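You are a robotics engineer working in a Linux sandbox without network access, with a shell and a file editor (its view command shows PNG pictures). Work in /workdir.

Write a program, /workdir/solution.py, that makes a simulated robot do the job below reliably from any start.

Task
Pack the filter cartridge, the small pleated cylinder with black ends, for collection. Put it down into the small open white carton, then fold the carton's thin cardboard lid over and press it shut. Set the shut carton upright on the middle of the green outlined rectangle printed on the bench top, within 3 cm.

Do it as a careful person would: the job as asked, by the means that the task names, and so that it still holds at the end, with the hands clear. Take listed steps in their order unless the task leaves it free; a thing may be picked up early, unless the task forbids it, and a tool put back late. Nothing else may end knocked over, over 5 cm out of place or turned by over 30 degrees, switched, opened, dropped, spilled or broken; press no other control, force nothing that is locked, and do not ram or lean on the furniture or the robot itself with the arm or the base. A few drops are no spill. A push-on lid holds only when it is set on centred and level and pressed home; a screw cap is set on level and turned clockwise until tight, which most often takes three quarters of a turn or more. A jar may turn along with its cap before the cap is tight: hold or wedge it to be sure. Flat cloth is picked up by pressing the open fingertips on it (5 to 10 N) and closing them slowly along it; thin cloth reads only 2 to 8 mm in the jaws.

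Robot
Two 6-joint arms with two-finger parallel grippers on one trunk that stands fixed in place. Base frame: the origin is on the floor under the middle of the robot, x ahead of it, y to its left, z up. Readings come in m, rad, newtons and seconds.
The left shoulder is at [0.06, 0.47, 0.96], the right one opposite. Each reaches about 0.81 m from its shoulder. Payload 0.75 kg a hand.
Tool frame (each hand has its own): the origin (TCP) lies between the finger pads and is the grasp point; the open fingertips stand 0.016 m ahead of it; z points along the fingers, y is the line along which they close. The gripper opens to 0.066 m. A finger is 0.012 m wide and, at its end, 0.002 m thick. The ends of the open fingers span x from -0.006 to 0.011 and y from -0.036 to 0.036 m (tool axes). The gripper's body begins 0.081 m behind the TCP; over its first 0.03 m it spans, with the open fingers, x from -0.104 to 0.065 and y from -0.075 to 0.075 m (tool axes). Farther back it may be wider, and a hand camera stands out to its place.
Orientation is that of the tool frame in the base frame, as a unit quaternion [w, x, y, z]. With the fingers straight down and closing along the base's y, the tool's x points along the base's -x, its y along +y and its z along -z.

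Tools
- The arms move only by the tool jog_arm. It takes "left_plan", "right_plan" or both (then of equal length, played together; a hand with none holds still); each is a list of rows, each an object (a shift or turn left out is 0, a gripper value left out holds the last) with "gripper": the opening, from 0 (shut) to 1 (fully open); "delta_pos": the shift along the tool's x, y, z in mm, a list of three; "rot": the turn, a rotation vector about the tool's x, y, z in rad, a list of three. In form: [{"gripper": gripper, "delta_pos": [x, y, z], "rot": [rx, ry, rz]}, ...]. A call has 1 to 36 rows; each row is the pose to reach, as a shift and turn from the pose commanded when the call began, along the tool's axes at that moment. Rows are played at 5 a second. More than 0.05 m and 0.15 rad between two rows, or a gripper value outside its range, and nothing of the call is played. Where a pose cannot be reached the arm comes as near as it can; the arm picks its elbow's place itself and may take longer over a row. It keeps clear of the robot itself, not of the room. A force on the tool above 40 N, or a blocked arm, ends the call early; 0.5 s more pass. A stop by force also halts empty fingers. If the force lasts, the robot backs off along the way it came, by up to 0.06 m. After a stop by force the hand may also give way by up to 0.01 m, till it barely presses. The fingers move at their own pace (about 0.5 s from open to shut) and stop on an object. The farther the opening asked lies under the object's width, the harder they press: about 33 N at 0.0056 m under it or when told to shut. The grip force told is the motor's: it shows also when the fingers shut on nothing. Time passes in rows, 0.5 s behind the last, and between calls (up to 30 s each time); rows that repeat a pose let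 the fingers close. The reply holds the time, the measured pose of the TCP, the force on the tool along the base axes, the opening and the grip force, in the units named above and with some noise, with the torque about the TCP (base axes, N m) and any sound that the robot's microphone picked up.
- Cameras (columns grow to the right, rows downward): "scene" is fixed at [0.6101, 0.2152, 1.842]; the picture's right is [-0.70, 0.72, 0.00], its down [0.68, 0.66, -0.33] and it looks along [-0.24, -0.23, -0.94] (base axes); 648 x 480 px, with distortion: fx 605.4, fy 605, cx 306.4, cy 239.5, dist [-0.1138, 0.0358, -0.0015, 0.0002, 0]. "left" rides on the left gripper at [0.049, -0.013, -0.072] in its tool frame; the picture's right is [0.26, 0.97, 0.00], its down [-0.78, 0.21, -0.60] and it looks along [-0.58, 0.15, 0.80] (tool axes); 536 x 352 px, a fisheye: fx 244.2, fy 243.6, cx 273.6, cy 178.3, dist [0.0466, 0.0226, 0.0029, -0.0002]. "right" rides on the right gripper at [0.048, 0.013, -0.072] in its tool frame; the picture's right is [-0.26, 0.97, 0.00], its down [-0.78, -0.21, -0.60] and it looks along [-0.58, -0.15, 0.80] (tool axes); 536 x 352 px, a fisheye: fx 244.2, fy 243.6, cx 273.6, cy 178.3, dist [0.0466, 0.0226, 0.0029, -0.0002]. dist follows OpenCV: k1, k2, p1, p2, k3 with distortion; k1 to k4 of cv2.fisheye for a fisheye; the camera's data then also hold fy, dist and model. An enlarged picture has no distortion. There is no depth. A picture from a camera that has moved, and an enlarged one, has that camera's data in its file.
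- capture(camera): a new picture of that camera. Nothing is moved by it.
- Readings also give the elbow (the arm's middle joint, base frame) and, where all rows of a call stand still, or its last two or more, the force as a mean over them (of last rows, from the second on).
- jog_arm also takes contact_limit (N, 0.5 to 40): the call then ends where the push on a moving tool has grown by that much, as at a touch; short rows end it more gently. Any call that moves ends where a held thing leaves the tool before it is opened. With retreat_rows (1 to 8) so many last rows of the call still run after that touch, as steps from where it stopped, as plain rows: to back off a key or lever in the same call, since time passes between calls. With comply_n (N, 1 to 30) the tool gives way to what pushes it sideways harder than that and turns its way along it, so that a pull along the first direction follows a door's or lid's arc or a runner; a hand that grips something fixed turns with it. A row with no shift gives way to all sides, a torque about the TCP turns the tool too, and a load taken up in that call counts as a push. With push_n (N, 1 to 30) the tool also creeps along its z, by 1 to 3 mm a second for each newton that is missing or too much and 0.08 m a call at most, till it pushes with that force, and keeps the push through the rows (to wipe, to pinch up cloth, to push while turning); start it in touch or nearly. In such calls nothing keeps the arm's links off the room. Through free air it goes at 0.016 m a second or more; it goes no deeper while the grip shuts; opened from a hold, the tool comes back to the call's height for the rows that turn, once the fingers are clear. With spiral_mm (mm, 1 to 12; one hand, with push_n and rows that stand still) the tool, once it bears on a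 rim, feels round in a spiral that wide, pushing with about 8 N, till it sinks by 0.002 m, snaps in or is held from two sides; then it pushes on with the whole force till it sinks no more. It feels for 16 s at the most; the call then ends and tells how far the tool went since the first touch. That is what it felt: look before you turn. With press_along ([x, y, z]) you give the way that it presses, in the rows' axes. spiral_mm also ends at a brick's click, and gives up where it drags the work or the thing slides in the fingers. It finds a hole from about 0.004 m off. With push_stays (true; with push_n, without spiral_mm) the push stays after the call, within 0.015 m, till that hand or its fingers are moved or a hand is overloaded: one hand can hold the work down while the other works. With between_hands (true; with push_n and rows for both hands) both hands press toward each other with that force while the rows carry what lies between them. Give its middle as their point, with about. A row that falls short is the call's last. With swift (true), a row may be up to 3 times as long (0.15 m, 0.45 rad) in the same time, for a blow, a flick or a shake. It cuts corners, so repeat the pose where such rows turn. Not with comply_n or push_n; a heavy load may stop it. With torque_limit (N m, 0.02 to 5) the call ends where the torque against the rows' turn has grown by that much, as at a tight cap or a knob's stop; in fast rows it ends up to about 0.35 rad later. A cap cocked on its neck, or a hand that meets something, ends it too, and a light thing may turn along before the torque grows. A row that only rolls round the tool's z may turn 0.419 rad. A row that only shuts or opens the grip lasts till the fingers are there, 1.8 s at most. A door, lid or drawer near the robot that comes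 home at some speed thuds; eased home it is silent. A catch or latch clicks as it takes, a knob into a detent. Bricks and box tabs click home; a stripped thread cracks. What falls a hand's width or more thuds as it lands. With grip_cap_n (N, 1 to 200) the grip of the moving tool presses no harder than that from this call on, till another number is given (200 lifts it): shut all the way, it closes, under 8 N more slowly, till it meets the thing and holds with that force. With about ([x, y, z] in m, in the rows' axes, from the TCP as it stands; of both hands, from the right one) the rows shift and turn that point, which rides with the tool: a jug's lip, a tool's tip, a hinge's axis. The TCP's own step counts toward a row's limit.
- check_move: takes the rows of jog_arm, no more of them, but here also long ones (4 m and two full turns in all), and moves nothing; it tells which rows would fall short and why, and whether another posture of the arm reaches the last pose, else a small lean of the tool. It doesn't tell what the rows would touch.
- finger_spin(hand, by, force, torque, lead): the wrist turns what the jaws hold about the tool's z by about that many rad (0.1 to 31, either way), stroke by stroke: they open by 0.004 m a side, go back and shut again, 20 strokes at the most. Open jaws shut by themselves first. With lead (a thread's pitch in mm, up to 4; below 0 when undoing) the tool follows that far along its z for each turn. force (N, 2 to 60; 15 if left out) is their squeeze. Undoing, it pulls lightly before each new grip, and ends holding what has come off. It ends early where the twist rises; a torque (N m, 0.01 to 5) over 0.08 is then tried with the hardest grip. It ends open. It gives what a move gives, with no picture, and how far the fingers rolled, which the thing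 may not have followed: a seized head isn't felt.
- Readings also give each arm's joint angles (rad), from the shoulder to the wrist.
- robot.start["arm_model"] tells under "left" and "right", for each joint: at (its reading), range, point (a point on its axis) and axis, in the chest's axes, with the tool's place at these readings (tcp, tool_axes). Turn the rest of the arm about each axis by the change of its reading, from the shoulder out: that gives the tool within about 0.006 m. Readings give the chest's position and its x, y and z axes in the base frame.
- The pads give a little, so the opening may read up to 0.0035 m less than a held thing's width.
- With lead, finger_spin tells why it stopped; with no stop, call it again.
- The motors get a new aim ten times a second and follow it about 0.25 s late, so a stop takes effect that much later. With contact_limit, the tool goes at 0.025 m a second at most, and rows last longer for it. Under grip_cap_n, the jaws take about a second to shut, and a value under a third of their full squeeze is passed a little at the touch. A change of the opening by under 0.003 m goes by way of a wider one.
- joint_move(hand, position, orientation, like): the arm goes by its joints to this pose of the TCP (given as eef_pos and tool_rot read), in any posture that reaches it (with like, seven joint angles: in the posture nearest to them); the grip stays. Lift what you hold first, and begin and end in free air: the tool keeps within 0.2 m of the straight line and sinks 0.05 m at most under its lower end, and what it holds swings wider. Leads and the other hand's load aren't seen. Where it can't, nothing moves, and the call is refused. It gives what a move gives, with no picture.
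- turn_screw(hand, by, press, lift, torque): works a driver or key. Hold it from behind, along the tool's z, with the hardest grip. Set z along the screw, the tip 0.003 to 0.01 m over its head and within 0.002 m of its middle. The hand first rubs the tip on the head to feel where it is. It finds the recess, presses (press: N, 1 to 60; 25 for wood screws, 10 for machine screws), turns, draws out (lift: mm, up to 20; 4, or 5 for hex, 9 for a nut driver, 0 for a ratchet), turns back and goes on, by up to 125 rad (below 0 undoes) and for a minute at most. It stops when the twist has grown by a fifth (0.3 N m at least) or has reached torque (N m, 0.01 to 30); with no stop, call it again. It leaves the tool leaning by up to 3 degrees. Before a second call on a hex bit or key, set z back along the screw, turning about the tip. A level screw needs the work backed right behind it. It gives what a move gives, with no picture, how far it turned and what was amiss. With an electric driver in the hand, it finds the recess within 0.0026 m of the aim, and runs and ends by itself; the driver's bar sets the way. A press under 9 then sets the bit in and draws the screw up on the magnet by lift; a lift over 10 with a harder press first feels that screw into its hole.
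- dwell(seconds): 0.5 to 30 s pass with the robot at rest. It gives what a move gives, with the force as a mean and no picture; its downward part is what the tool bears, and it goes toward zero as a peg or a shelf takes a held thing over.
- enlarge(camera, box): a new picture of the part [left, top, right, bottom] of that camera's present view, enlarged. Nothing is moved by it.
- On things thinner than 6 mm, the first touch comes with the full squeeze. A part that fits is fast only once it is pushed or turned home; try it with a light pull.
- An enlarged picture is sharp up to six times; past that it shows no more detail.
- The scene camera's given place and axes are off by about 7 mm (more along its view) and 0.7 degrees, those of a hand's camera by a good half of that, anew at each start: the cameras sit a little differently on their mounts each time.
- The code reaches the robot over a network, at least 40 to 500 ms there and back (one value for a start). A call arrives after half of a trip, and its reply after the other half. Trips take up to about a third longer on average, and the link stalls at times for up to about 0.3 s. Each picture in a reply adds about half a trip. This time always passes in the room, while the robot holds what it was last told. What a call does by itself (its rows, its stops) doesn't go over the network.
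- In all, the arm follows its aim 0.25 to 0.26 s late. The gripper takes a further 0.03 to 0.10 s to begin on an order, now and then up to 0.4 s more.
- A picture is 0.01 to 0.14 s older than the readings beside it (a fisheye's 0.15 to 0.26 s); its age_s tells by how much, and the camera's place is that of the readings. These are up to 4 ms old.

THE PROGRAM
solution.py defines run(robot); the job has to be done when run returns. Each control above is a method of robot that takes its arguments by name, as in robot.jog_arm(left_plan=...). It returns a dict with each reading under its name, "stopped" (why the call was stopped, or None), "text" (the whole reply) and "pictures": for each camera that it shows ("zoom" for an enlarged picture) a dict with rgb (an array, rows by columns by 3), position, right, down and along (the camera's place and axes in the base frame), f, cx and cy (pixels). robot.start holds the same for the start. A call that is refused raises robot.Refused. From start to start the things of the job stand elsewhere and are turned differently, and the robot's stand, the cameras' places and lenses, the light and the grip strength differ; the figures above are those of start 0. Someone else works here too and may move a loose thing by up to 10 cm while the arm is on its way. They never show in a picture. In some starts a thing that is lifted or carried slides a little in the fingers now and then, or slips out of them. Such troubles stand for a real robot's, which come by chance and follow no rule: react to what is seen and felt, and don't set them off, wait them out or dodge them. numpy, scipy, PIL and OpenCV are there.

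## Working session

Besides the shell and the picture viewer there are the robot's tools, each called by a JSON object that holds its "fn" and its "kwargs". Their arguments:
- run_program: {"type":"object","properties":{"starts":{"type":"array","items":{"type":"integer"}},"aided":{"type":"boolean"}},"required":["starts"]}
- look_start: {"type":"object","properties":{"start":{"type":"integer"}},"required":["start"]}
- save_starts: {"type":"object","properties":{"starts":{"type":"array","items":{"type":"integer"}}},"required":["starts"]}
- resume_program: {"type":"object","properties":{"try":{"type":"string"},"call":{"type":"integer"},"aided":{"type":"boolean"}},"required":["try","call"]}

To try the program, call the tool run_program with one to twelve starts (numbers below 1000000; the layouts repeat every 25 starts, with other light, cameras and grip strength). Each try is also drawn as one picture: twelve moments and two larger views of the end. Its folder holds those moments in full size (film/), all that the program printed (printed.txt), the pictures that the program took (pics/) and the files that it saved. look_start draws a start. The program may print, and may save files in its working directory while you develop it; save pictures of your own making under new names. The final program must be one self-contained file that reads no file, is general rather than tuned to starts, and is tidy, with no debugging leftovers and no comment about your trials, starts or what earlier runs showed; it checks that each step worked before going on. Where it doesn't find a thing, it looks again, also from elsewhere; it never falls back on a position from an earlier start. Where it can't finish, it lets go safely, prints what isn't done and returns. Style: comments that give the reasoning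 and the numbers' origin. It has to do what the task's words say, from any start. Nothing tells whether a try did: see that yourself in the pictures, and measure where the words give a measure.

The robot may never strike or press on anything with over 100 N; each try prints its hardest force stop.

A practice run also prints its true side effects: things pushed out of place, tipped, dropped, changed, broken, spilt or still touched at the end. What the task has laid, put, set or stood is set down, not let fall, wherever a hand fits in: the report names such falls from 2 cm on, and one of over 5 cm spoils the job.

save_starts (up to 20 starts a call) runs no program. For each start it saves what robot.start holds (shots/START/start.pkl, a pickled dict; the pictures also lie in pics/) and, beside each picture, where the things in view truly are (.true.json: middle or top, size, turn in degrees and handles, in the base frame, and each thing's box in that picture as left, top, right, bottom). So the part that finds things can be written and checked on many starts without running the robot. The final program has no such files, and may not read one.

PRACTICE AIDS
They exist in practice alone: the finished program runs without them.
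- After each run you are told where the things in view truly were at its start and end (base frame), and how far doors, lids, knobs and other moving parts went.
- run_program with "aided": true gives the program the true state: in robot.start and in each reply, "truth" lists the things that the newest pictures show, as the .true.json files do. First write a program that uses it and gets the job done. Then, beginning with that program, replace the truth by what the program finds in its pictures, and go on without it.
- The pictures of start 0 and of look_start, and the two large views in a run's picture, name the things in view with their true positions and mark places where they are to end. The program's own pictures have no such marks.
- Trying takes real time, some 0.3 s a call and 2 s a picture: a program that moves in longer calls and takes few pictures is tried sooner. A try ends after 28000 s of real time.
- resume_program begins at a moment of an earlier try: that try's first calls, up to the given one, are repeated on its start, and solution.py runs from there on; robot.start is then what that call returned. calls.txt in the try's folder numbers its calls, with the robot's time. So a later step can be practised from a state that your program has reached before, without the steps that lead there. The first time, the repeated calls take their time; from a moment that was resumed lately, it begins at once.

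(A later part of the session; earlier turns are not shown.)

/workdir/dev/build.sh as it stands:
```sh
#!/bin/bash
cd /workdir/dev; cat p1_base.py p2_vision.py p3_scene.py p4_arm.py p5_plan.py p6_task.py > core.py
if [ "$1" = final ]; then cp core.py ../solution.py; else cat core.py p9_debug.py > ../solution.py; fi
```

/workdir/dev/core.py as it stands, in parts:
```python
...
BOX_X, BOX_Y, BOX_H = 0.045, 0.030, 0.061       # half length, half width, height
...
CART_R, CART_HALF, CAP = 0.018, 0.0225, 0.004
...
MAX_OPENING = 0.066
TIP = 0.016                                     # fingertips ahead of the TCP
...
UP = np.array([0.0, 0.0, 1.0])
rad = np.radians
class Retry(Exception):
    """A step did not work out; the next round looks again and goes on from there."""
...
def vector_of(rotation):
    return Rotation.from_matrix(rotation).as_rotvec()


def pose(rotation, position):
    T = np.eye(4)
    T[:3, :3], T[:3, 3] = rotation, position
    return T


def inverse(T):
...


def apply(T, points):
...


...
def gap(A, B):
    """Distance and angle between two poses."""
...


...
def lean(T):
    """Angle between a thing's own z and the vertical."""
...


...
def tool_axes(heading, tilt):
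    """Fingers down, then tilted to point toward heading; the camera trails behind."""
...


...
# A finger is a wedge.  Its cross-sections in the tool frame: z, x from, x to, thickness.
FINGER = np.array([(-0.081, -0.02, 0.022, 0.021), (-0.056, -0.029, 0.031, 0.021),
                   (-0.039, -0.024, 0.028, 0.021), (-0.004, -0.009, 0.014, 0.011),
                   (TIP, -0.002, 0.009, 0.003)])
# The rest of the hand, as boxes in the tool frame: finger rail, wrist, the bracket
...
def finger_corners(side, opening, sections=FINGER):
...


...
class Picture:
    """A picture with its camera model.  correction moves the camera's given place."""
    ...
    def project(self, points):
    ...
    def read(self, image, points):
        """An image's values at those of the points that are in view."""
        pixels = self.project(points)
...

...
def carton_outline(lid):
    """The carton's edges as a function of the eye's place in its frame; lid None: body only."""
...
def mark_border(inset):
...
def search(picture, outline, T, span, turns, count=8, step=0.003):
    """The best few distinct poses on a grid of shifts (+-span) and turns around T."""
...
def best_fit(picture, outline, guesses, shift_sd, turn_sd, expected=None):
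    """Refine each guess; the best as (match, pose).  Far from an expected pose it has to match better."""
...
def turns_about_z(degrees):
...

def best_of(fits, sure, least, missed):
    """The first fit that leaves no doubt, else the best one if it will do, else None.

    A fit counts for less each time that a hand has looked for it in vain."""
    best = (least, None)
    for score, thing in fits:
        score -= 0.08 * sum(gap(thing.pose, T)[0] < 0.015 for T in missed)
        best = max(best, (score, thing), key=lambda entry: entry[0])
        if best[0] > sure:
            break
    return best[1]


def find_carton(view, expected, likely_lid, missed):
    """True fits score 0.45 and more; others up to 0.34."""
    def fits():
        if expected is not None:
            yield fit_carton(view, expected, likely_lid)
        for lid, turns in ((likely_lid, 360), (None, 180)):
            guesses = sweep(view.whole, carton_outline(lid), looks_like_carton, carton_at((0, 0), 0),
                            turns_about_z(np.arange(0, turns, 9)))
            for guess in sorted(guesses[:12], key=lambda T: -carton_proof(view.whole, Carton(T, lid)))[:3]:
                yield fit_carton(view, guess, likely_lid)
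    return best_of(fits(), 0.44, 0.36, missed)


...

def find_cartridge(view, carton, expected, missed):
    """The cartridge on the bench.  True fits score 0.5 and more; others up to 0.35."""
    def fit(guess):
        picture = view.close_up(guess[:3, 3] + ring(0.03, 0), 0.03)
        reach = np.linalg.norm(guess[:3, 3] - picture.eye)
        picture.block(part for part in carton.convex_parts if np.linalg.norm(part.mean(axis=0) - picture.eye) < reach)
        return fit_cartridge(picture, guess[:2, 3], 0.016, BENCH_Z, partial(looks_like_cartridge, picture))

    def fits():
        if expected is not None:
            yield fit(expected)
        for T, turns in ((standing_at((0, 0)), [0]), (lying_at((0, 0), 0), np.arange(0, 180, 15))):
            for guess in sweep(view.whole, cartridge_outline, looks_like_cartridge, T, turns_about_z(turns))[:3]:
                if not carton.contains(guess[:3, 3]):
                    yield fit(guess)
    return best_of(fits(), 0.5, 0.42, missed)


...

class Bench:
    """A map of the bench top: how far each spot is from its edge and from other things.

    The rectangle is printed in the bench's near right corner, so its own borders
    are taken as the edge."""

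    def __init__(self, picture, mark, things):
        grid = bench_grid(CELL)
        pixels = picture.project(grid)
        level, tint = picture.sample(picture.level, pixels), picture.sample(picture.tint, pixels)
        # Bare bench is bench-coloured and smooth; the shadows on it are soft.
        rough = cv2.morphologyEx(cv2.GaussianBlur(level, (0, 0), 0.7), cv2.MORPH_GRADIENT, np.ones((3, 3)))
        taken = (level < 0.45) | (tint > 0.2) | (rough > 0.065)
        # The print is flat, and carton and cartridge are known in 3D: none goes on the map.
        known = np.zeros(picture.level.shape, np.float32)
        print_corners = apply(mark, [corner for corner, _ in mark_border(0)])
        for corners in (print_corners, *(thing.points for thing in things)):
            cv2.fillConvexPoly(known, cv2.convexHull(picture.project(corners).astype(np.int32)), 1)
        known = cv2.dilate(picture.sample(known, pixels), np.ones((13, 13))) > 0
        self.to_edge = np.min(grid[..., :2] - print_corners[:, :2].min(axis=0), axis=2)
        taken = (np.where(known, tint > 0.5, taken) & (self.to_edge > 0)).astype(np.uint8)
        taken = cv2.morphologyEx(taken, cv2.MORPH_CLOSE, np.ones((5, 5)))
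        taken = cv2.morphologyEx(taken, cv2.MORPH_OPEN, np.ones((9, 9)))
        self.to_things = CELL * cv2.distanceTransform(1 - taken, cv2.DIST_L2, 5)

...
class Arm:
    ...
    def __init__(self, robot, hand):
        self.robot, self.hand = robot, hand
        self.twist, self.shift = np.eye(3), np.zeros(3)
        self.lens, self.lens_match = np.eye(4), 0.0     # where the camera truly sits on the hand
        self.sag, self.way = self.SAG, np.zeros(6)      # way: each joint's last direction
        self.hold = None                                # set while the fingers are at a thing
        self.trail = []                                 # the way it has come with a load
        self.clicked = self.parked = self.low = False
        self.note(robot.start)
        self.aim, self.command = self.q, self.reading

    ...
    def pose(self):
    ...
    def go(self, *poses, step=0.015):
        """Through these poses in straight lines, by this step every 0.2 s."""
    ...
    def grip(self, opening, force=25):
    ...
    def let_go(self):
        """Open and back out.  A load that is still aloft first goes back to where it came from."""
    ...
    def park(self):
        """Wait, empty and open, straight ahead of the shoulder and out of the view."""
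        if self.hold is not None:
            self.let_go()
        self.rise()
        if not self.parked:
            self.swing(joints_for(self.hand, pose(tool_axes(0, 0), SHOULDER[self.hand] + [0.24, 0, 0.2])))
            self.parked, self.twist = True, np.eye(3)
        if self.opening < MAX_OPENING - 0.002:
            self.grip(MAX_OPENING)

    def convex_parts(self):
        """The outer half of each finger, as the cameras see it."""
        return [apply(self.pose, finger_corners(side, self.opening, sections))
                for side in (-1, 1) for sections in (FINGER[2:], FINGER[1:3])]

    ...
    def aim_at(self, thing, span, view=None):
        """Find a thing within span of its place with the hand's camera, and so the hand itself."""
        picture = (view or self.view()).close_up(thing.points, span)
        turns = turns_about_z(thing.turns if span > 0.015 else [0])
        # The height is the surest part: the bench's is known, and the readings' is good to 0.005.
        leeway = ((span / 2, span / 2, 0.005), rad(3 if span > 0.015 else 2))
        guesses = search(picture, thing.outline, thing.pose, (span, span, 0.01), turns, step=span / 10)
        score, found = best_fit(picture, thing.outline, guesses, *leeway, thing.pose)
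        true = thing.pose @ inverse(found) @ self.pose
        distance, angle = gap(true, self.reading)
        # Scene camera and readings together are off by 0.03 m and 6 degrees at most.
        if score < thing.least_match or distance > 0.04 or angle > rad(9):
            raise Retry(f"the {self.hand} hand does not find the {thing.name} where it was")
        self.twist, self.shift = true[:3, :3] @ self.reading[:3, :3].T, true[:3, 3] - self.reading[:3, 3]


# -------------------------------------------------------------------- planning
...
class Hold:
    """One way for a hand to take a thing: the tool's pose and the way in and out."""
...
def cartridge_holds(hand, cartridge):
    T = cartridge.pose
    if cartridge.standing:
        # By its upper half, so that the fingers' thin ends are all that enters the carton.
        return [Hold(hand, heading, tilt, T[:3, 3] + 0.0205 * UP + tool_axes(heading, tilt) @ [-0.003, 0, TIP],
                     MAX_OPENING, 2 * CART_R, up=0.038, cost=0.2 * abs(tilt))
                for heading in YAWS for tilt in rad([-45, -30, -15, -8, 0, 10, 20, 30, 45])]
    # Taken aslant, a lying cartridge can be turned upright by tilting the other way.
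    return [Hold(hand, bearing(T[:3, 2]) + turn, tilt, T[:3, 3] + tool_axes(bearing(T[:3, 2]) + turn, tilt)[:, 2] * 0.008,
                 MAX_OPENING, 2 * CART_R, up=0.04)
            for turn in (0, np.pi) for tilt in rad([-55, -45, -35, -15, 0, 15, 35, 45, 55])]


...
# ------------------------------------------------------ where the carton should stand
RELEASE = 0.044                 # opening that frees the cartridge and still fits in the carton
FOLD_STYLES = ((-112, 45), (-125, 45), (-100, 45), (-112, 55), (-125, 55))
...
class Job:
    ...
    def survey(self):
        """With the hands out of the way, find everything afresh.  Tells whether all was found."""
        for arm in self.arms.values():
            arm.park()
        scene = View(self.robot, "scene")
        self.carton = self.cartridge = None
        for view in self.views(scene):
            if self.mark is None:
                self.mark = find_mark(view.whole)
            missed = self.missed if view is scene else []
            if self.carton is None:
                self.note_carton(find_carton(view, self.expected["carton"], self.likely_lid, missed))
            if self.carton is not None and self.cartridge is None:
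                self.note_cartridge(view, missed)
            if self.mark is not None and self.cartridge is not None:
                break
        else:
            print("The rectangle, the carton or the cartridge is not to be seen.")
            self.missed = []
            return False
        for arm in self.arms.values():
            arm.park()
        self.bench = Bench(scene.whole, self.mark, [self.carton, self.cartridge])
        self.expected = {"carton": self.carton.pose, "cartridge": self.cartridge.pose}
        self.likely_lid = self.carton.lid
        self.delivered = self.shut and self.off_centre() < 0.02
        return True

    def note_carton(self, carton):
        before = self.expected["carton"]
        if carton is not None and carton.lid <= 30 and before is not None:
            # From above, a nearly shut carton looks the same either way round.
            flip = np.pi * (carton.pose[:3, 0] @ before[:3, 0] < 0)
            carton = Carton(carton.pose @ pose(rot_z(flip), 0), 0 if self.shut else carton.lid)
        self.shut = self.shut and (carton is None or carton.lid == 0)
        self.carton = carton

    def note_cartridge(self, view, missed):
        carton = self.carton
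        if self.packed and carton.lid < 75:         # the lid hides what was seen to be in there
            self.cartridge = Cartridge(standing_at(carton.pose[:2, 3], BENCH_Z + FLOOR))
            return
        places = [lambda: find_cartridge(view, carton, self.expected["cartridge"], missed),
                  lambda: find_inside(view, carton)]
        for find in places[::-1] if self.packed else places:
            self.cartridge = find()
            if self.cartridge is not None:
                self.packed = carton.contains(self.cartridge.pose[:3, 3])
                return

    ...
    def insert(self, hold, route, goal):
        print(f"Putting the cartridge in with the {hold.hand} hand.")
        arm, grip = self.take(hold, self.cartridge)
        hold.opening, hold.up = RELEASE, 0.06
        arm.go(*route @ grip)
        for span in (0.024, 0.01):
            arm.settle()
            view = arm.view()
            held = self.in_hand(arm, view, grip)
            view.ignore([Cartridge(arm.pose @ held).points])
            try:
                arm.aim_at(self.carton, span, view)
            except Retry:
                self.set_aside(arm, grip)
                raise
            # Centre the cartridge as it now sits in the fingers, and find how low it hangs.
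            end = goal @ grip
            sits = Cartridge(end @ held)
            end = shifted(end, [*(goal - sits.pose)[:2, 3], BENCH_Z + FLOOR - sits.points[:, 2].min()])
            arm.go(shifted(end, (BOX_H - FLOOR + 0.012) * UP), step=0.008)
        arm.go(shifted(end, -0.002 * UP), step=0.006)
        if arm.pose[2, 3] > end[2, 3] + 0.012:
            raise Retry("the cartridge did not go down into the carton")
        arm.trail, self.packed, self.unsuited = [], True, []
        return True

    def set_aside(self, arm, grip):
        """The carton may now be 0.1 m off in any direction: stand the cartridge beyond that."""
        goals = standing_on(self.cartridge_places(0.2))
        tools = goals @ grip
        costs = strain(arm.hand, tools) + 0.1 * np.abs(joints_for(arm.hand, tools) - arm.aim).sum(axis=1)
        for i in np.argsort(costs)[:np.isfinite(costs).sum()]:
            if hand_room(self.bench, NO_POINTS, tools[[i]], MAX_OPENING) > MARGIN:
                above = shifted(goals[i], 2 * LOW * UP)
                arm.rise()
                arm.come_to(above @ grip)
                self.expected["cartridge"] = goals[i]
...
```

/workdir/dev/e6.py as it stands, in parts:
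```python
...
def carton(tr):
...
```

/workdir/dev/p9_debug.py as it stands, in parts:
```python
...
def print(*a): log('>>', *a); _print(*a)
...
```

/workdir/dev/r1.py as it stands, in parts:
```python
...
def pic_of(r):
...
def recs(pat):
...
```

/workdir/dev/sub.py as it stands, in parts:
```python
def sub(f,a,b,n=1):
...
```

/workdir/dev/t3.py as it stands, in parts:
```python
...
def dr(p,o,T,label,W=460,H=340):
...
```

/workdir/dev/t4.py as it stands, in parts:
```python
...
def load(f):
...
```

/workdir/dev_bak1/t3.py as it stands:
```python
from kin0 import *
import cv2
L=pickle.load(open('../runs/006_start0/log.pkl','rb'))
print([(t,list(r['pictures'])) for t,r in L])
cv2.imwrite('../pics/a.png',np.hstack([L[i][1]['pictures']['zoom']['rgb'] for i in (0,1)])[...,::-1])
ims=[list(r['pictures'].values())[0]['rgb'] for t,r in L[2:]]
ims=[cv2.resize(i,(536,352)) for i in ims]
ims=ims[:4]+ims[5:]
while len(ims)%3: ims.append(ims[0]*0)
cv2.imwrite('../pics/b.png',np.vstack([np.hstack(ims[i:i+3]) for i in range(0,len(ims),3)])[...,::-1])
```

View /workdir/pics/a.png

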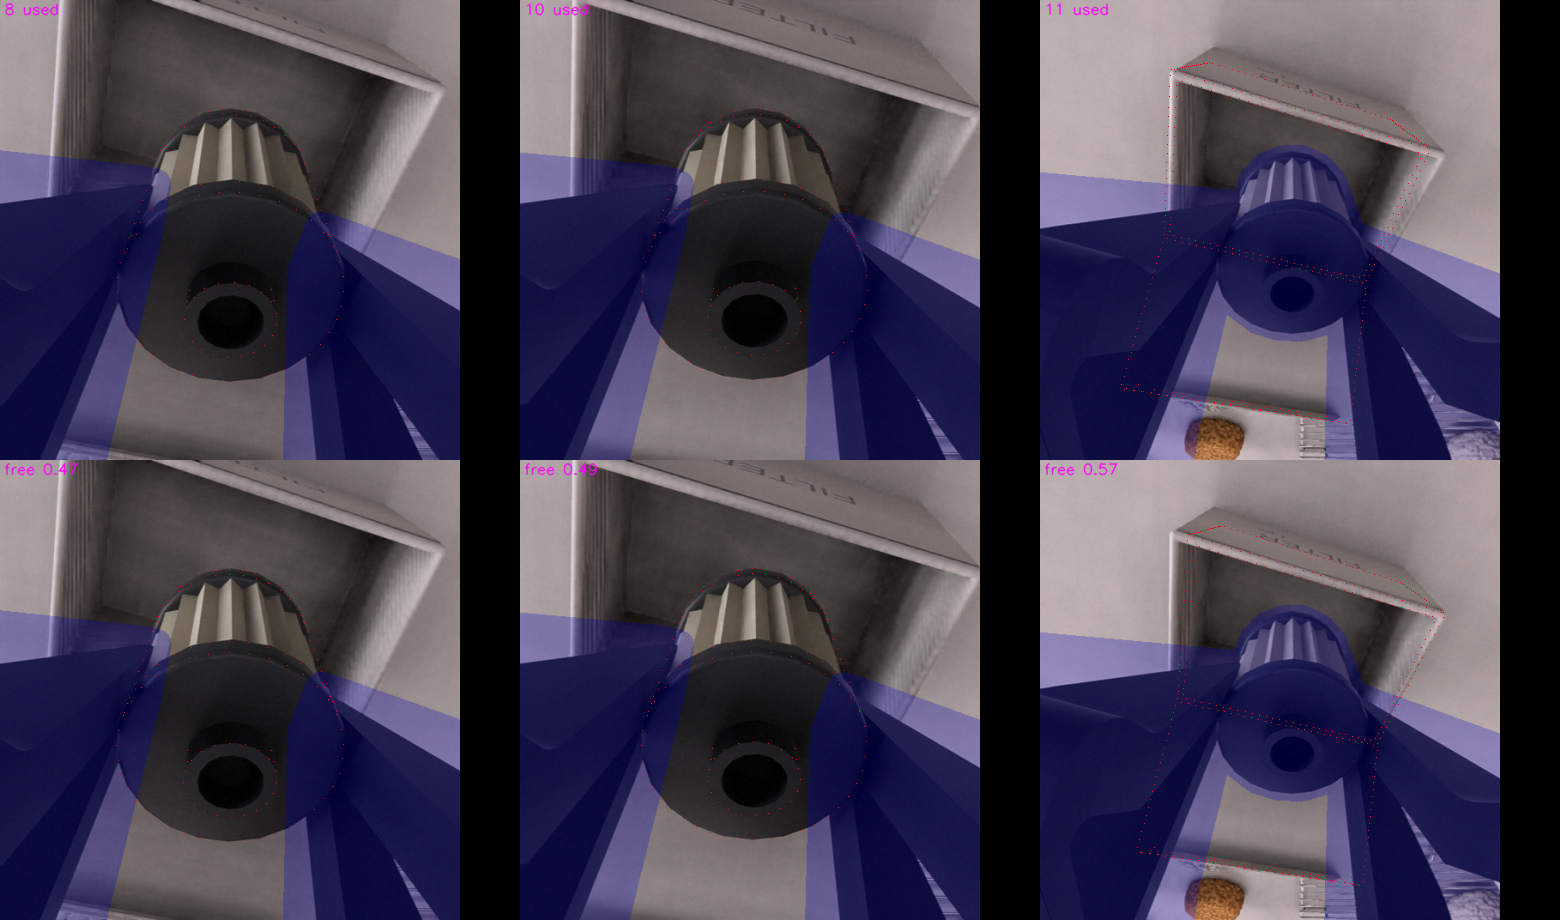

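```bash
cd /workdir/dev; export OMP_NUM_THREADS=1 OPENBLAS_NUM_THREADS=1; cat > t24.py <<'E'
exec(open('t3.py').read().split("if __name__")[0])
top=[];bot=[]
for name,r in recs('018_start66'):
    if r['n'] in (9,11):
        p=pic_of(r); T=r['found']; res=[]
        for lid in (130,140,150):
            o=carton_outline(lid); G=[]
            for a in rad(np.arange(-16,17,4)): G+=search(p,o,T,(0.014,0.014,0.014),[a*T[:3,0]],count=4,step=0.0012)
            s,U=best_fit(p,o,G,0.02,rad(8)); res.append((s,U,o)); print(r['n'],'%.2f'%r['score'],lid,'%.2f'%s,apply(inverse(T),U[:3,3])*1e3,np.degrees(vector_of(T[:3,:3].T@U[:3,:3])), 'in reading frame',(inverse(r['reading'])@inverse(r['after']@inverse(r['reading']))@r['pose']@inverse(T)@U)[:3,3]*1e3)
        s,U,o=max(res,key=lambda x:x[0])
        top.append(dr(p,carton_outline(130),T,'%d used'%r['n'],520,520)); top.append(dr(p,o,U,'free %.2f'%s,520,520))
cv2.imwrite('../pics/a.png',np.hstack([t[:,:440] for t in top]))
E
python t24.py
```

```text
9 0.69 130 0.69 [-0.1  0.   0. ] [ 0.  0. -0.] in reading frame [  0.1  -2.8 120.8]
9 0.69 140 0.68 [ 1.8 13.5 -3.3] [13.5 -0.6  0.1] in reading frame [-13.5  -4.9 123. ]
9 0.69 150 0.70 [ 0.7  7.5 -1.1] [ 7.2 -0.3  0.1] in reading frame [ -7.4  -3.7 121.3]
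11 0.56 130 0.71 [ 1.3  7.8 -3.3] [ 6.6 -0.3 -0.1] in reading frame [ -6.6  -3.4 115.1]
11 0.56 140 0.70 [ 1.1  7.7 -2. ] [ 6.7 -0.4 -0.1] in reading frame [ -6.4  -3.1 113.8]
11 0.56 150 0.69 [  2.6   8.7 -10.9] [ 6.6  0.3 -0. ] in reading frame [ -7.5  -4.7 122.7]
```

View /workdir/pics/a.png

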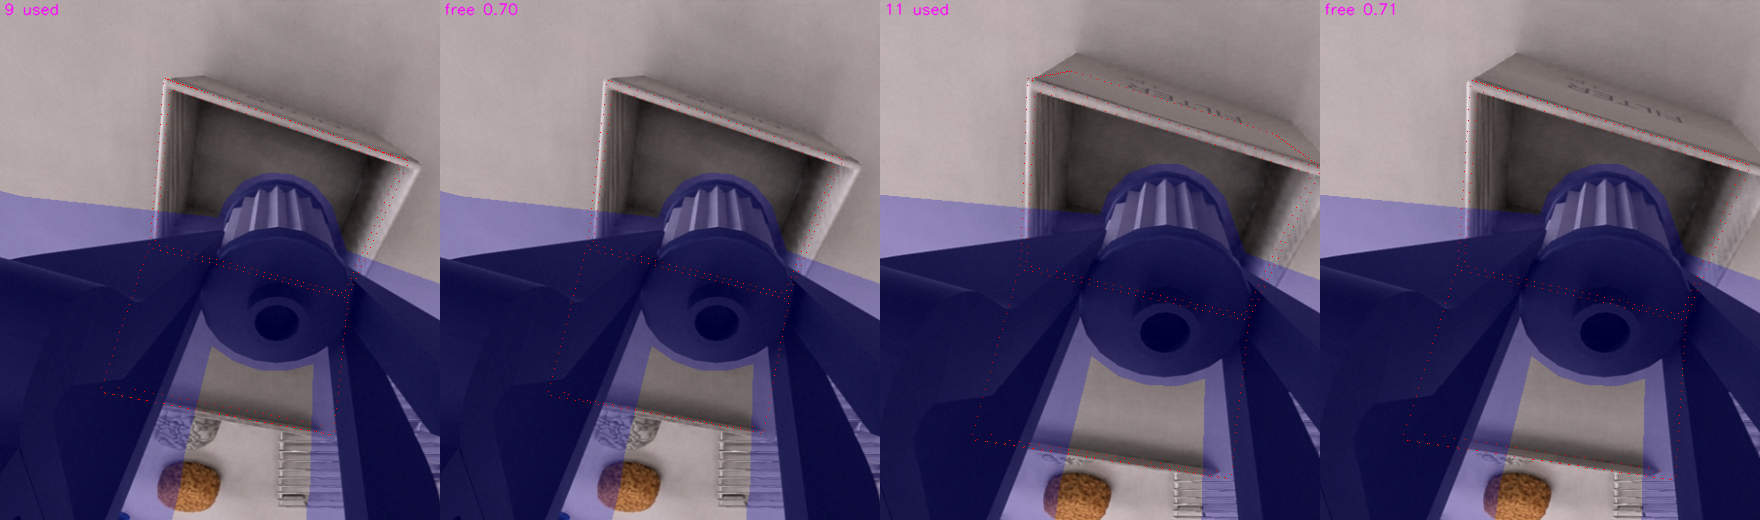

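```bash
cd /workdir/dev; export OMP_NUM_THREADS=1 OPENBLAS_NUM_THREADS=1; cat > t25.py <<'E'
exec(open('t3.py').read().split("if __name__")[0])
def one(d):
    R=[r for _,r in recs(d)]; out=[d[:3]+d[9:]]; prev=None
    for r in R:
        if r['kind']!='aim': continue
        tw=lambda A: np.degrees(vector_of(A[:3,:3]@r['reading'][:3,:3].T))
        if r['name']=='cartridge' and r['ok']: prev=tw(r['after'])
        if r['holding'] and r['name']=='carton' and r['ok'] and r['span']<0.015:
            p=pic_of(r); T=r['found']; o=carton_outline(r['lid']); G=[]
            for a in rad([-8,-4,0,4,8]): G+=search(p,o,T,(0.011,0.011,0.011),[a*T[:3,0]],count=5,step=0.0012)
            s,U=best_fit(p,o,G,0.02,rad(8))
            true=r['pose']@inverse(U)@T@inverse(r['pose'])@r['after']
            tip=(true-r['after'])[:3,3]*1e3
            out+=['pick',np.round(prev).astype(int),'used',np.round(tw(r['after'])).astype(int),'%.2f'%r['score'],'free',np.round(tw(true)).astype(int),'%.2f'%s,'dTCP',np.round(tip).astype(int)]
    return out
from multiprocessing import Pool
for r in Pool(2).map(one,[d.split('/')[-1] for d in sorted(glob.glob('../runs/01[4-8]*'))]): print(*r)
E
time python t25.py
```

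```text
01410 pick [-2  4  0] used [-3  3 -3] 0.59 free [-3  3 -3] 0.59 dTCP [0 0 0]
01411 pick [0 0 0] used [ 0  0 -2] 0.69 free [ 0  0 -2] 0.69 dTCP [0 0 0]
01412 pick [-1  0  0] used [ 0 -2  2] 0.62 free [-2  2  2] 0.72 dTCP [ 4  2 -2]
01413 pick [-4  0  0] used [-3  0  0] 0.59 free [ 0 -1  0] 0.67 dTCP [-2 -3  2]
0148 pick [-2  0  0] used [-2 -1  0] 0.61 free [-2 -6  0] 0.65 dTCP [-4  0  2]
0149 pick [ 3 -2  0] used [ 2 -3 -2] 0.66 free [ 2  0 -2] 0.73 dTCP [ 3  0 -1]
01539 pick [-1 -1  0] used [-1 -1 -1] 0.63 free [-3  8 -1] 0.66 dTCP [8 2 1]
01540 pick [0 0 0] used [0 0 1] 0.62 free [ 2 -6  1] 0.63 dTCP [-5  0  3]
01541 pick [-2  2  0] used [-4  1  1] 0.67 free [-4  1  1] 0.67 dTCP [0 0 0]
01542 pick [3 0 0] used [ 3  0 -4] 0.74 free [ 3 -1 -4] 0.74 dTCP [0 0 0]
01544 pick [ 0 -1  0] used [0 2 0] 0.71 free [-3  2  0] 0.69 dTCP [ 0  3 -1]
01545
01546 pick [-2  1  0] used [-1  1 -3] 0.62 free [-1 -2 -3] 0.65 dTCP [-3  1  2]
01547 pick [ 3 -1  0] used [ 3 -1 -2] 0.63 free [ 1  4 -2] 0.72 dTCP [ 3  2 -2]
01548 pick [4 0 0] used [3 0 1] 0.66 free [ 9 -1  1] 0.71 dTCP [ 0 -5  1]
01549 pick [ 2 -2  0] used [ 2 -4 -2] 0.60 free [ 2  1 -2] 0.72 dTCP [ 6 -1 -2]
01614 pick [-1 -1  0] used [ 0 -2 -1] 0.62 free [-2  2 -1] 0.71 dTCP [ 4  0 -2]
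01617 pick [2 0 0] used [ 2  0 -3] 0.73 free [ 2  0 -3] 0.73 dTCP [0 0 0]
01622 pick [ 3 -2  0] used [ 3  0 -2] 0.60 free [ 2  6 -2] 0.70 dTCP [5 0 1]
01624 pick [ 2 -2  0] used [ 2 -3 -1] 0.77 free [ 2 -3 -1] 0.77 dTCP [0 0 0]
01714 pick [ 0 -2  0] used [-1 -2 -1] 0.60 free [-1  1 -1] 0.68 dTCP [ 4  4 -2]
01717 pick [1 1 0] used [ 1  0 -4] 0.65 free [ 1  0 -4] 0.65 dTCP [0 0 0]
01722
01724 pick [ 2 -2  0] used [ 2 -2 -2] 0.70 free [ 2 -2 -2] 0.73 dTCP [ 0  1 -3]
01850 pick [-2  0  0] used [-3  0  2] 0.68 free [-3 -1  2] 0.68 dTCP [0 0 0]
01851 pick [ 1 -4  0] used [-1 -7  0] 0.62 free [ 1 -2  0] 0.70 dTCP [ 5 -2  1]
01853 pick [2 1 0] used [2 0 1] 0.67 free [2 0 1] 0.70 dTCP [ 0  1 -3]
01855 pick [4 0 0] used [5 3 0] 0.66 free [4 3 0] 0.66 dTCP [0 0 0]
01857 pick [ 3 -4  0] used [ 2 -5 -2] 0.69 free [ 2 -5 -2] 0.69 dTCP [0 0 0]
01865 pick [0 0 0] used [0 0 0] 0.67 free [ 2 -6  0] 0.68 dTCP [-5 -1  3]
01866 pick [-2  2  0] used [-2  6  1] 0.56 free [ 1 13  1] 0.71 dTCP [ 6 -1  3]
01868 pick [1 0 0] used [1 0 1] 0.73 free [1 0 1] 0.73 dTCP [0 0 0]
01869 pick [ 0 -1  0] used [ 0 -1  1] 0.67 free [ 0 -1  1] 0.67 dTCP [0 0 0]
01870 pick [ 1 -1  0] used [ 1 -1  0] 0.72 free [ 1 -1  0] 0.72 dTCP [0 0 0]
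01871 pick [0 1 0] used [-1  1 -4] 0.66 free [ 0 -2 -4] 0.69 dTCP [-2 -1  2]
01873 pick [4 0 0] used [3 0 2] 0.54 free [3 4 2] 0.65 dTCP [ 4 -1 -2]
real	0m9.116s
user	0m15.691s
sys	0m0.958s
```

```bash
cd /workdir/dev; export OMP_NUM_THREADS=1 OPENBLAS_NUM_THREADS=1; cat > t26.py <<'E'
exec(open('t4.py').read().split("if __name__")[0])
ims=[]
for n in ('056','062'):
    d=load('../runs/018_start66/pics/%s_left.png'%n); p=Picture(d); print(n,p.eye*1e3,d.get('age_s'))
    im=cv2.resize(d['rgb'][...,::-1].copy(),None,fx=1.6,fy=1.6)
    for P in ((0.573,0.315,0.947),(0.703,0.30,0.944),(0.588,0.59,0.963),(0.688,0.585,0.962)):
        u,v=(p.project(np.array(P))+.5)*1.6; cv2.circle(im,(int(u),int(v)),5,(0,0,255),2)
    ims.append(im)
cv2.imwrite('../pics/a.png',np.hstack(ims))
E
python t26.py; ls ../runs/018_start66/pics/*zoom.png | sed -n 8,14p | tr '\n' ' '
```

```text
056 [ 340.4  386.1 1113.1] 0.216
062 [ 327.6  388.1 1099.1] 0.214
../runs/018_start66/pics/047_zoom.png ../runs/018_start66/pics/057_zoom.png ../runs/018_start66/pics/058_zoom.png ../runs/018_start66/pics/063_zoom.png ../runs/018_start66/pics/064_zoom.png ../runs/018_start66/pics/076_zoom.png ../runs/018_start66/pics/077_zoom.png 
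```

View /workdir/pics/a.png

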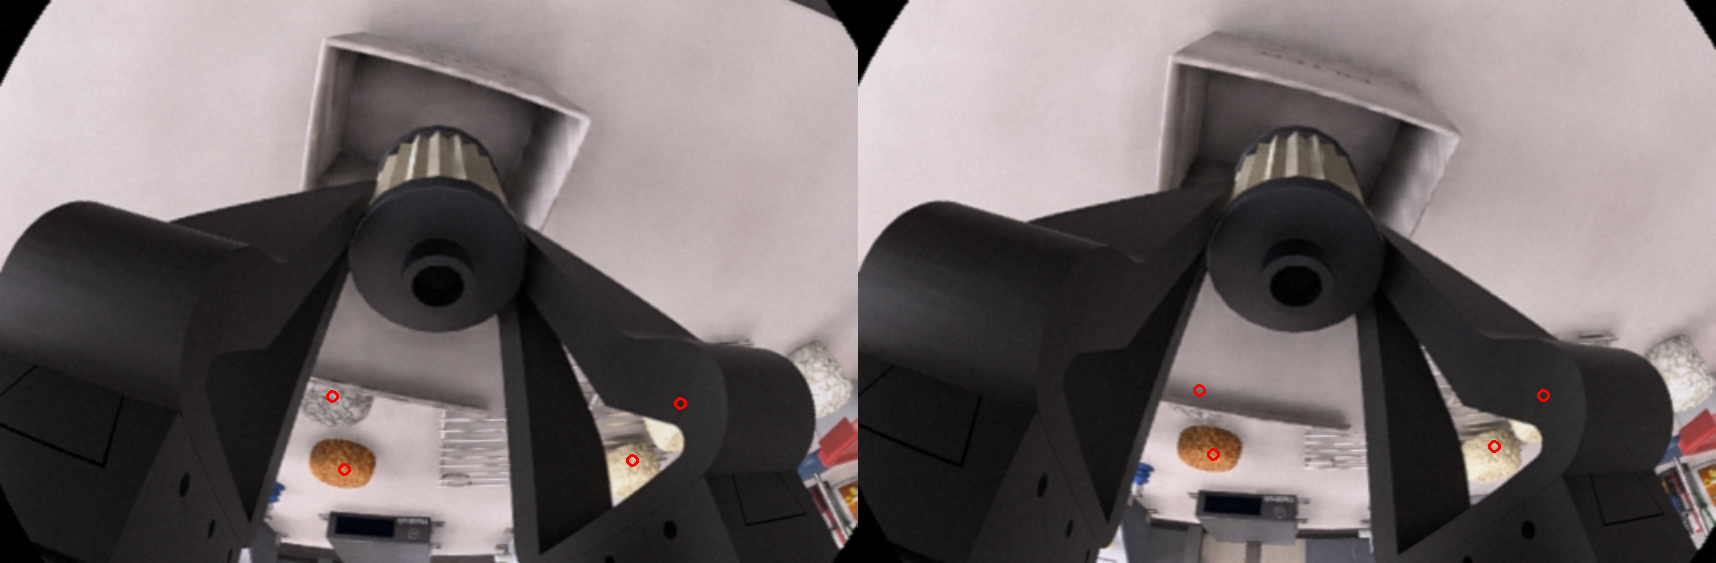

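View /workdir/runs/018_start66/film/03_93s.png

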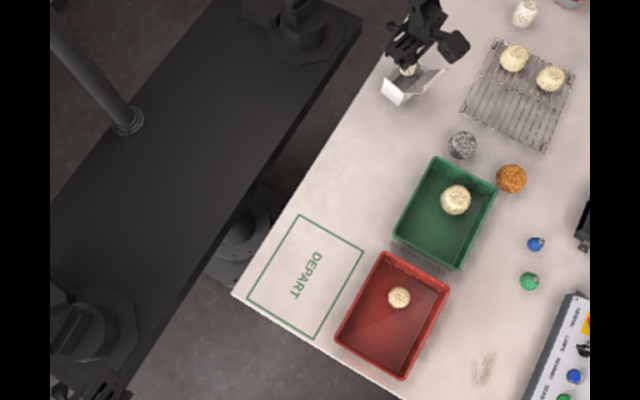

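```bash
cd /workdir/dev; export OMP_NUM_THREADS=1 OPENBLAS_NUM_THREADS=1; cat > t27.py <<'E'
exec(open('t3.py').read().split("if __name__")[0])
_boxes=carton_boxes; BR=[0]
def carton_boxes(lid):
    return _boxes(lid)+([(pose(np.eye(3),[0,0,BOX_H-0.001]),np.array([BOX_X+BR[0],BOX_Y+BR[0],0.0005]))] if BR[0] else [])
def fit(p,r,tsd):
    span=r['span']; o=carton_outline(r['lid'])
    turns=turns_about_z((-5,0,5) if span>0.015 else [0]); y=rad(3 if span>0.015 else 2)
    leeway=((span/2,span/2,0.005),(min(y,tsd),min(y,tsd),y))
    G=search(p,o,r['pose'],(span,span,0.01),turns,step=span/10)
    return best_fit(p,o,G,*leeway,r['pose'])
def one(d):
    out=[]
    R=[r for _,r in recs(d) if r['kind']=='aim' and r['name']=='carton' and r['ok']]; P=[pic_of(r) for r in R]
    for br,tsd in ((0,3),(0.005,3),(0.008,3),(0.005,1),(0.008,1)):
        BR[0]=br; carton_outline.cache_clear(); row=[]
        for r,p in zip(R,P):
            s,T=fit(p,r,rad(tsd)); row.append((int(d[:3]),int(d[9:]),r['n'],r['holding'],r['span'],s,np.degrees(lean(T)),*(T-r['pose'])[:3,3]*1e3,*np.degrees(vector_of(T[:3,:3]@r['pose'][:3,:3].T))))
        out.append(np.array(row).reshape(-1,13))
    return np.array(out)
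from multiprocessing import Pool
A=np.concatenate(Pool(2).map(one,[d.split('/')[-1] for d in sorted(glob.glob('../runs/01[5-8]*'))]),1); pickle.dump(A,open('t27.pkl','wb'))
np.set_printoptions(precision=2)
for a in A:
    for h in (0,1):
        for big in (1,0):
            m=a[(a[:,3]==h)&((a[:,4]>0.015)==big)]; print(h,big,len(m),'score',np.percentile(m[:,5],[0,10,50]),'tilt',np.percentile(m[:,6],[50,90,100]),end=' | ')
    print()
for a in A: print(a[(a[:,1]==66)&(a[:,3]==1)][:,5:])
E
time python t27.py
```

```text
0 1 157 score [0.46 0.56 0.62] tilt [1.72 3.67 6.66] | 0 0 96 score [0.49 0.53 0.63] tilt [0.72 1.8  2.49] | 1 1 28 score [0.54 0.63 0.69] tilt [1.11 3.53 4.24] | 1 0 28 score [0.54 0.6  0.66] tilt [0.37 1.8  3.75] | 
0 1 157 score [0.46 0.56 0.6 ] tilt [1.69 3.73 6.66] | 0 0 96 score [0.48 0.52 0.63] tilt [0.69 1.72 3.01] | 1 1 28 score [0.55 0.6  0.67] tilt [1.54 3.62 4.71] | 1 0 28 score [0.53 0.59 0.63] tilt [0.63 2.88 3.75] | 
0 1 157 score [0.46 0.56 0.6 ] tilt [1.71 3.74 6.67] | 0 0 96 score [0.47 0.52 0.63] tilt [0.69 1.76 3.01] | 1 1 28 score [0.55 0.6  0.67] tilt [1.57 3.57 4.71] | 1 0 28 score [0.53 0.6  0.63] tilt [1.06 2.88 3.75] | 
0 1 157 score [0.38 0.54 0.6 ] tilt [1.25 3.02 4.81] | 0 0 96 score [0.47 0.51 0.63] tilt [0.48 1.25 1.82] | 1 1 28 score [0.52 0.6  0.67] tilt [0.77 1.34 2.04] | 1 0 28 score [0.54 0.59 0.63] tilt [0.44 1.52 2.51] | 
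0 1 157 score [0.38 0.53 0.6 ] tilt [1.25 2.95 4.81] | 0 0 96 score [0.48 0.51 0.62] tilt [0.5  1.17 1.82] | 1 1 28 score [0.52 0.6  0.66] tilt [0.71 1.3  1.36] | 1 0 28 score [0.54 0.59 0.63] tilt [0.48 1.68 2.51] | 
[[ 0.69  4.2   1.6  -3.56 -3.78 -0.76 -4.13 -1.24]
 [ 0.56  0.23  1.77 -0.48 -0.49  0.11 -0.2  -0.07]]
[[ 0.66  4.71  2.12 -3.79 -3.93 -0.95 -4.62 -1.21]
 [ 0.59  0.18  1.75 -0.41 -0.41  0.06 -0.16 -0.06]]
[[ 0.66  4.71  2.12 -3.79 -3.93 -0.95 -4.62 -1.21]
 [ 0.66  2.36  4.25 -1.45 -1.77 -0.64 -2.27 -0.08]]
[[ 0.66  0.48 -2.15 -0.56  1.11 -0.16 -0.46 -1.25]
 [ 0.59  0.14  1.72 -0.39 -0.37  0.04 -0.13 -0.07]]
[[ 0.66  0.48 -2.15 -0.56  1.11 -0.16 -0.46 -1.25]
 [ 0.66  1.59  3.38 -1.19 -1.35 -0.4  -1.54 -0.07]]
real	2m2.190s
user	3m43.461s
sys	0m6.572s
```

```bash
cd /workdir/dev; export OMP_NUM_THREADS=1 OPENBLAS_NUM_THREADS=1; python - <<'E'
from sub import sub
sub('p1_base.py','''FINGER = np.array([(-0.081, -0.02, 0.022, 0.021), (-0.056, -0.029, 0.031, 0.021),
                   (-0.039, -0.024, 0.028, 0.021), (-0.004, -0.009, 0.014, 0.011),
                   (TIP, -0.002, 0.009, 0.003)])''','''FINGER = np.array([(-0.081, -0.02, 0.022, 0.042), (-0.056, -0.029, 0.031, 0.035),
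                   (-0.039, -0.024, 0.028, 0.027), (-0.004, -0.009, 0.014, 0.011),
                   (TIP, -0.002, 0.009, 0.003)])''')
sub('p4_arm.py','''        """The outer half of each finger, as the cameras see it."""
        return [apply(self.pose, finger_corners(side, self.opening, sections))
                for side in (-1, 1) for sections in (FINGER[2:], FINGER[1:3])]''','''        """What the fingers hide from the camera.  Their backs are bevelled, so they look thinner than they are."""
        seen = np.minimum(FINGER, [1, 1, 1, 0.021])
        return [apply(self.pose, finger_corners(side, self.opening, sections))
                for side in (-1, 1) for sections in (seen[2:], seen[1:3])]''')
sub('p4_arm.py','''        self.clicked = self.parked = self.low = False
''','''        self.clicked = self.parked = self.low = self.aimed = False
''')
sub('p4_arm.py','''            self.parked, self.twist = True, np.eye(3)
''','''            self.parked, self.aimed, self.twist = True, False, np.eye(3)
''')
sub('p4_arm.py','''        leeway = ((span / 2, span / 2, 0.005), rad(3 if span > 0.015 else 2))
''','''        # From close by, half hidden by the fingers, a thing tells little about the tilt; a former look holds.
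        tilt = 1 if self.aimed else 3
        leeway = ((span / 2, span / 2, 0.005), rad([tilt, tilt, 3 if span > 0.015 else 2]))
''')
sub('p4_arm.py','''        self.twist, self.shift = true[:3, :3] @ self.reading[:3, :3].T, true[:3, 3] - self.reading[:3, 3]
''','''        self.twist, self.shift = true[:3, :3] @ self.reading[:3, :3].T, true[:3, 3] - self.reading[:3, 3]
        self.aimed = True
''')
sub('p5_plan.py','''        # By its upper half, so that the fingers' thin ends are all that enters the carton.
        return [Hold(hand, heading, tilt, T[:3, 3] + 0.0205 * UP + tool_axes(heading, tilt) @ [-0.003, 0, TIP],
                     MAX_OPENING, 2 * CART_R, up=0.038, cost=0.2 * abs(tilt))''','''        # By its top third, so that the fingers' thin ends are all that enters the carton.
        return [Hold(hand, heading, tilt, T[:3, 3] + CART_HALF * UP + tool_axes(heading, tilt) @ [-0.003, 0, TIP],
                     MAX_OPENING, 2 * CART_R, up=0.036, cost=0.2 * abs(tilt))''')
sub('p5_plan.py','RELEASE = 0.044 ','RELEASE = 0.041 ')
sub('p6_task.py','''        arm.trail, self.packed, self.unsuited = [], True, []
        return True
''','''        arm.trail, self.packed, self.unsuited = [], True, []
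        # Fingers that bear on both end walls would lift the carton, so they feel for
        # the walls and come out halfway between these and the cartridge.
        arm.grip(RELEASE + 0.005, 10)
        hold.opening = (arm.opening + hold.width) / 2
        arm.let_go()
        arm.grip(RELEASE + 0.012)
        if arm.opening < RELEASE + 0.009:
            arm.go(end, step=0.006)
            arm.hold, hold.opening = hold, hold.width + 0.001
            raise Retry("the carton came up with the fingers")
        return True
''')
# things must stand on the bench
sub('p3_scene.py','''def best_of(fits, sure, least, missed):
    """The first fit that leaves no doubt, else the best one if it will do, else None.

    A fit counts for less each time that a hand has looked for it in vain."""
    best = (least, None)
    for score, thing in fits:
        score -= 0.08 * sum(gap(thing.pose, T)[0] < 0.015 for T in missed)
        best = max(best, (score, thing), key=lambda entry: entry[0])''','''def best_of(fits, sure, least, doubt):
    """The first fit that is sure, else the best one if it will do, else None.  doubt(pose) counts against it."""
    best = (least, None)
    for score, thing in fits:
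        best = max(best, (score - doubt(thing.pose), thing), key=lambda entry: entry[0])''')
s=open('p3_scene.py').read().replace('likely_lid, missed)','likely_lid, doubt)').replace('0.36, missed)','0.36, doubt)').replace('expected, missed)','expected, doubt)').replace('0.42, missed)','0.42, doubt)')
open('p3_scene.py','w').write(s)
sub('p3_scene.py','''class Bench:
    """A map of the bench top: how far each spot is from its edge and from other things.

    The rectangle is printed in the bench's near right corner, so its own borders
    are taken as the edge."""
''','''def mark_corners(mark):
    return apply(mark, [corner for corner, _ in mark_border(0)])


def from_edge(points, mark):
    """How far points lie within the bench.  The rectangle is printed 0.02 m from the
    bench's near and right edges, so its own borders are taken as these."""
    return np.min(points[..., :2] - mark_corners(mark)[:, :2].min(axis=0), axis=-1)


class Bench:
    """A map of the bench top: how far each spot is from its edge and from other things."""
''')
sub('p3_scene.py','''        print_corners = apply(mark, [corner for corner, _ in mark_border(0)])
        for corners in (print_corners, *(thing.points for thing in things)):''','''        for corners in (mark_corners(mark), *(thing.points for thing in things)):''')
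sub('p3_scene.py','''np.min(grid[..., :2] - print_corners[:, :2].min(axis=0), axis=2)''','from_edge(grid, mark)')
sub('p6_task.py','''            missed = self.missed if view is scene else []
            if self.carton is None:
                self.note_carton(find_carton(view, self.expected["carton"], self.likely_lid, missed))
            if self.carton is not None and self.cartridge is None:
                self.note_cartridge(view, missed)
''','''            doubt = partial(self.doubt, self.missed if view is scene else [])
            if self.carton is None:
                self.note_carton(find_carton(view, self.expected["carton"], self.likely_lid, doubt))
            if self.carton is not None and self.cartridge is None:
                self.note_cartridge(view, doubt)
''')
sub('p6_task.py','''    def note_carton(self, carton):''','''    def doubt(self, missed, T):
        """Nothing stands beyond the bench's edge, and a find counts for less each time a hand has missed it."""
        beyond = self.mark is not None and from_edge(T[:3, 3], self.mark) < -0.03
        return beyond + 0.08 * sum(gap(T, other)[0] < 0.015 for other in missed)

    def note_carton(self, carton):''')
sub('p6_task.py','def note_cartridge(self, view, missed):','def note_cartridge(self, view, doubt):')
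sub('p6_task.py','self.expected["cartridge"], missed),','self.expected["cartridge"], doubt),')
E
./build.sh; grep -n missed core.py; time python s1.py "range(25)" | tail -30 | cut -c1-150
```

```text
1332:        self.missed = []                        # where a hand found nothing
1362:            doubt = partial(self.doubt, self.missed if view is scene else [])
1371:            self.missed = []
1381:    def doubt(self, missed, T):
1382:        """Nothing stands beyond the bench's edge, and a find counts for less each time a hand has missed it."""
1384:        return beyond + 0.08 * sum(gap(T, other)[0] < 0.015 for other in missed)
1432:        self.missed.append(thing.pose)
1434:        self.missed = []
0 (0.51,0.08,-58) k(0.50,0.20) CARTO l w2 t30 c0.2 n25 h16 ->(0.50,0.36,-30) | IN l w36 t-15 c0.1 n16 h16 | CARTO l w2 t15 c0.3 n18 h16 ->(0.50,0.12,3
1 (0.30,0.05,-74) k(0.39,0.15) CARTO l w2 t-15 c0.2 n23 h16 ->(0.36,0.04,75) | IN l w36 t-15 c0.4 n15 h16  | FOLD c0.5 0.0 deliver 75 n15 4s
2 (0.43,-0.00,-57) k(0.38,0.24) CARTO l w2 t45 c0.3 n12 h16 ->(0.46,0.10,15) | CARTO l w2 t15 c0.3 n9 h16 ->(0.46,0.12,75) | CARTR l w36 t0 c0.0 n11 h
3 (0.52,0.08,60) k(0.55,0.32) CARTO r w60 t58 c0.9 n12 h16 ->(0.40,0.14,90) | IN l w36 t-8 c0.0 n20 h16  | FOLD c0.4 0.0 deliver 90 n12 3s
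4 (0.31,0.03,-96) k(0.40,0.16) CARTO l w2 t-30 c0.3 n24 h16 ->(0.36,0.06,105) | IN l w36 t-15 c0.1 n17 h16  | FOLD c0.6 0.0 deliver 75 n19 4s
5 (0.34,0.14,-30) k(0.35,0.31) CARTO l w2 t0 c0.2 n15 h16 ->(0.40,0.14,90) | IN l w36 t-8 c0.0 n17 h16  | FOLD c0.4 0.0 deliver 75 n18 6s
6 (0.35,0.11,-167) k(0.41,0.20) CARTO l w2 t0 c0.2 n13 h16 ->(0.36,0.06,90) | IN l w36 t-15 c0.1 n16 h16  | FOLD c0.4 0.0 deliver 75 n16 5s
7 (0.38,0.12,-24) k(0.36,0.23) CARTO l w2 t0 c0.2 n16 h16 ->(0.36,0.10,105) | IN l w36 t-8 c0.0 n14 h16  | FOLD c0.4 0.0 deliver 90 n18 4s
8 (0.41,0.13,89) k(0.27,0.06) IN l w36 t0 c0.1 n29 h16  | FOLD c0.4 0.0 deliver 75 n20 5s
9 (0.37,-0.06,-111) k(0.40,0.18) CARTO l w2 t-45 c0.2 n26 h16 ->(0.40,0.32,-90) | CARTO l w2 t-15 c0.2 n25 h16 ->(0.40,0.06,90) | IN l w36 t-15 c0.4 n
10 (0.45,-0.06,62) k(0.45,0.16) CARTO r w60 t58 c0.6 n15 h16 ->(0.52,0.08,30) | CARTO l w2 t-15 c1.5 n19 h16 ->(0.50,0.34,30) | IN l w36 t-8 c0.0 n17 
11 (0.45,0.15,89) k(0.31,0.24) CARTO l w2 t0 c0.2 n10 h16 ->(0.36,0.08,90) | IN l w36 t-15 c0.1 n17 h16 | FOLD c0.4 0.0 deliver 75 n17 7s
12 (0.49,0.19,-3) k(0.33,0.17) CARTO l w2 t15 c0.3 n9 h16 ->(0.48,0.12,30) | CARTO l w2 t15 c0.3 n6 h16 ->(0.46,0.10,15) | IN l w36 t-15 c0.6 n20 h16 
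13 (0.42,0.06,-22) k(0.46,0.14) CARTO l w2 t30 c0.2 n20 h16 ->(0.46,0.30,0) | IN l w36 t-15 c0.1 n15 h1 | CARTO l w2 t-15 c0.2 n14 h16 ->(0.46,0.12,30
14 (0.35,-0.03,98) k(0.32,0.22) CARTO l w2 t30 c0.2 n10 h16 ->(0.36,0.08,105) | IN l w36 t-15 c0.1 n16 h16 | FOLD c0.4 0.0 deliver 75 n19 4s
15 (0.45,-0.00,-118) k(0.36,0.26) CARTO l w2 t-30 c1.3 n26 h16 ->(0.36,0.12,105) | IN l w36 t0 c0.0 n15 h16  | FOLD c0.4 0.0 deliver 105 n14 4s
16 (0.47,0.03,-171) k(0.40,0.13) CARTO l w2 t30 c0.3 n23 h16 ->(0.46,0.32,0) | IN l w36 t0 c0.0 n18 h16 | CARTO l w2 t0 c0.2 n15 h16 ->(0.40,0.14,30) 
17 (0.42,0.13,-113) k(0.33,0.21) CARTO l w2 t0 c0.2 n17 h16 ->(0.36,0.08,105) | IN l w36 t-15 c0.1 n15 h16  | FOLD c0.5 0.0 deliver 90 n17 5s
18 (0.32,-0.07,81) k(0.29,0.18) CARTO l w2 t-45 c0.2 n13 h16 ->(0.36,0.08,105) | IN l w36 t-15 c0.2 n17 h16 | FOLD c0.9 0.0 deliver 75 n22 4s
19 (0.45,0.11,-18) k(0.35,0.21) CARTO l w2 t15 c0.3 n14 h16 ->(0.40,0.10,90) | IN l w36 t-15 c0.1 n28 h16  | FOLD c0.4 0.0 deliver 75 n21 3s
20 (0.48,-0.01,-130) k(0.40,0.12) CARTO l w2 t30 c1.1 n19 h16 ->(0.46,0.26,-105) | IN l w36 t0 c0.0 n16 h16 | CARTO l w2 t0 c0.2 n20 h16 ->(0.46,0.14,
21 (0.42,0.08,119) k(0.28,0.02) CARTO l w2 t15 c0.2 n11 h16 ->(0.36,0.18,90) | IN l w36 t-8 c0.0 n18 h16 | FOLD c0.4 0.0 deliver 75 n22 5s
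22 (0.38,-0.05,-135) k(0.33,0.22) CARTO l w2 t30 c0.9 n16 h16 ->(0.40,0.10,105) | IN l w36 t-15 c0.1 n16 h1 | FOLD c0.5 0.0 deliver 105 n15 4s
23 (0.30,0.07,-5) k(0.33,0.15) CARTO l w2 t0 c0.2 n14 h16 ->(0.36,0.04,105) | CARTO l w2 t-15 c0.2 n7 h16 ->(0.36,0.02,75) | CARTR l w36 t10 c0.0 n8 h
24 (0.35,-0.01,-175) k(0.34,0.20) CARTO l w2 t30 c0.2 n12 h16 ->(0.40,0.08,105) | IN l w36 t-15 c0.1 n16 h16 | FOLD c0.7 0.0 deliver 90 n15 3s
25 25 [ 0  0  1 15  6  3]
real	1m5.326s
user	2m5.990s
sys	0m0.228s
```

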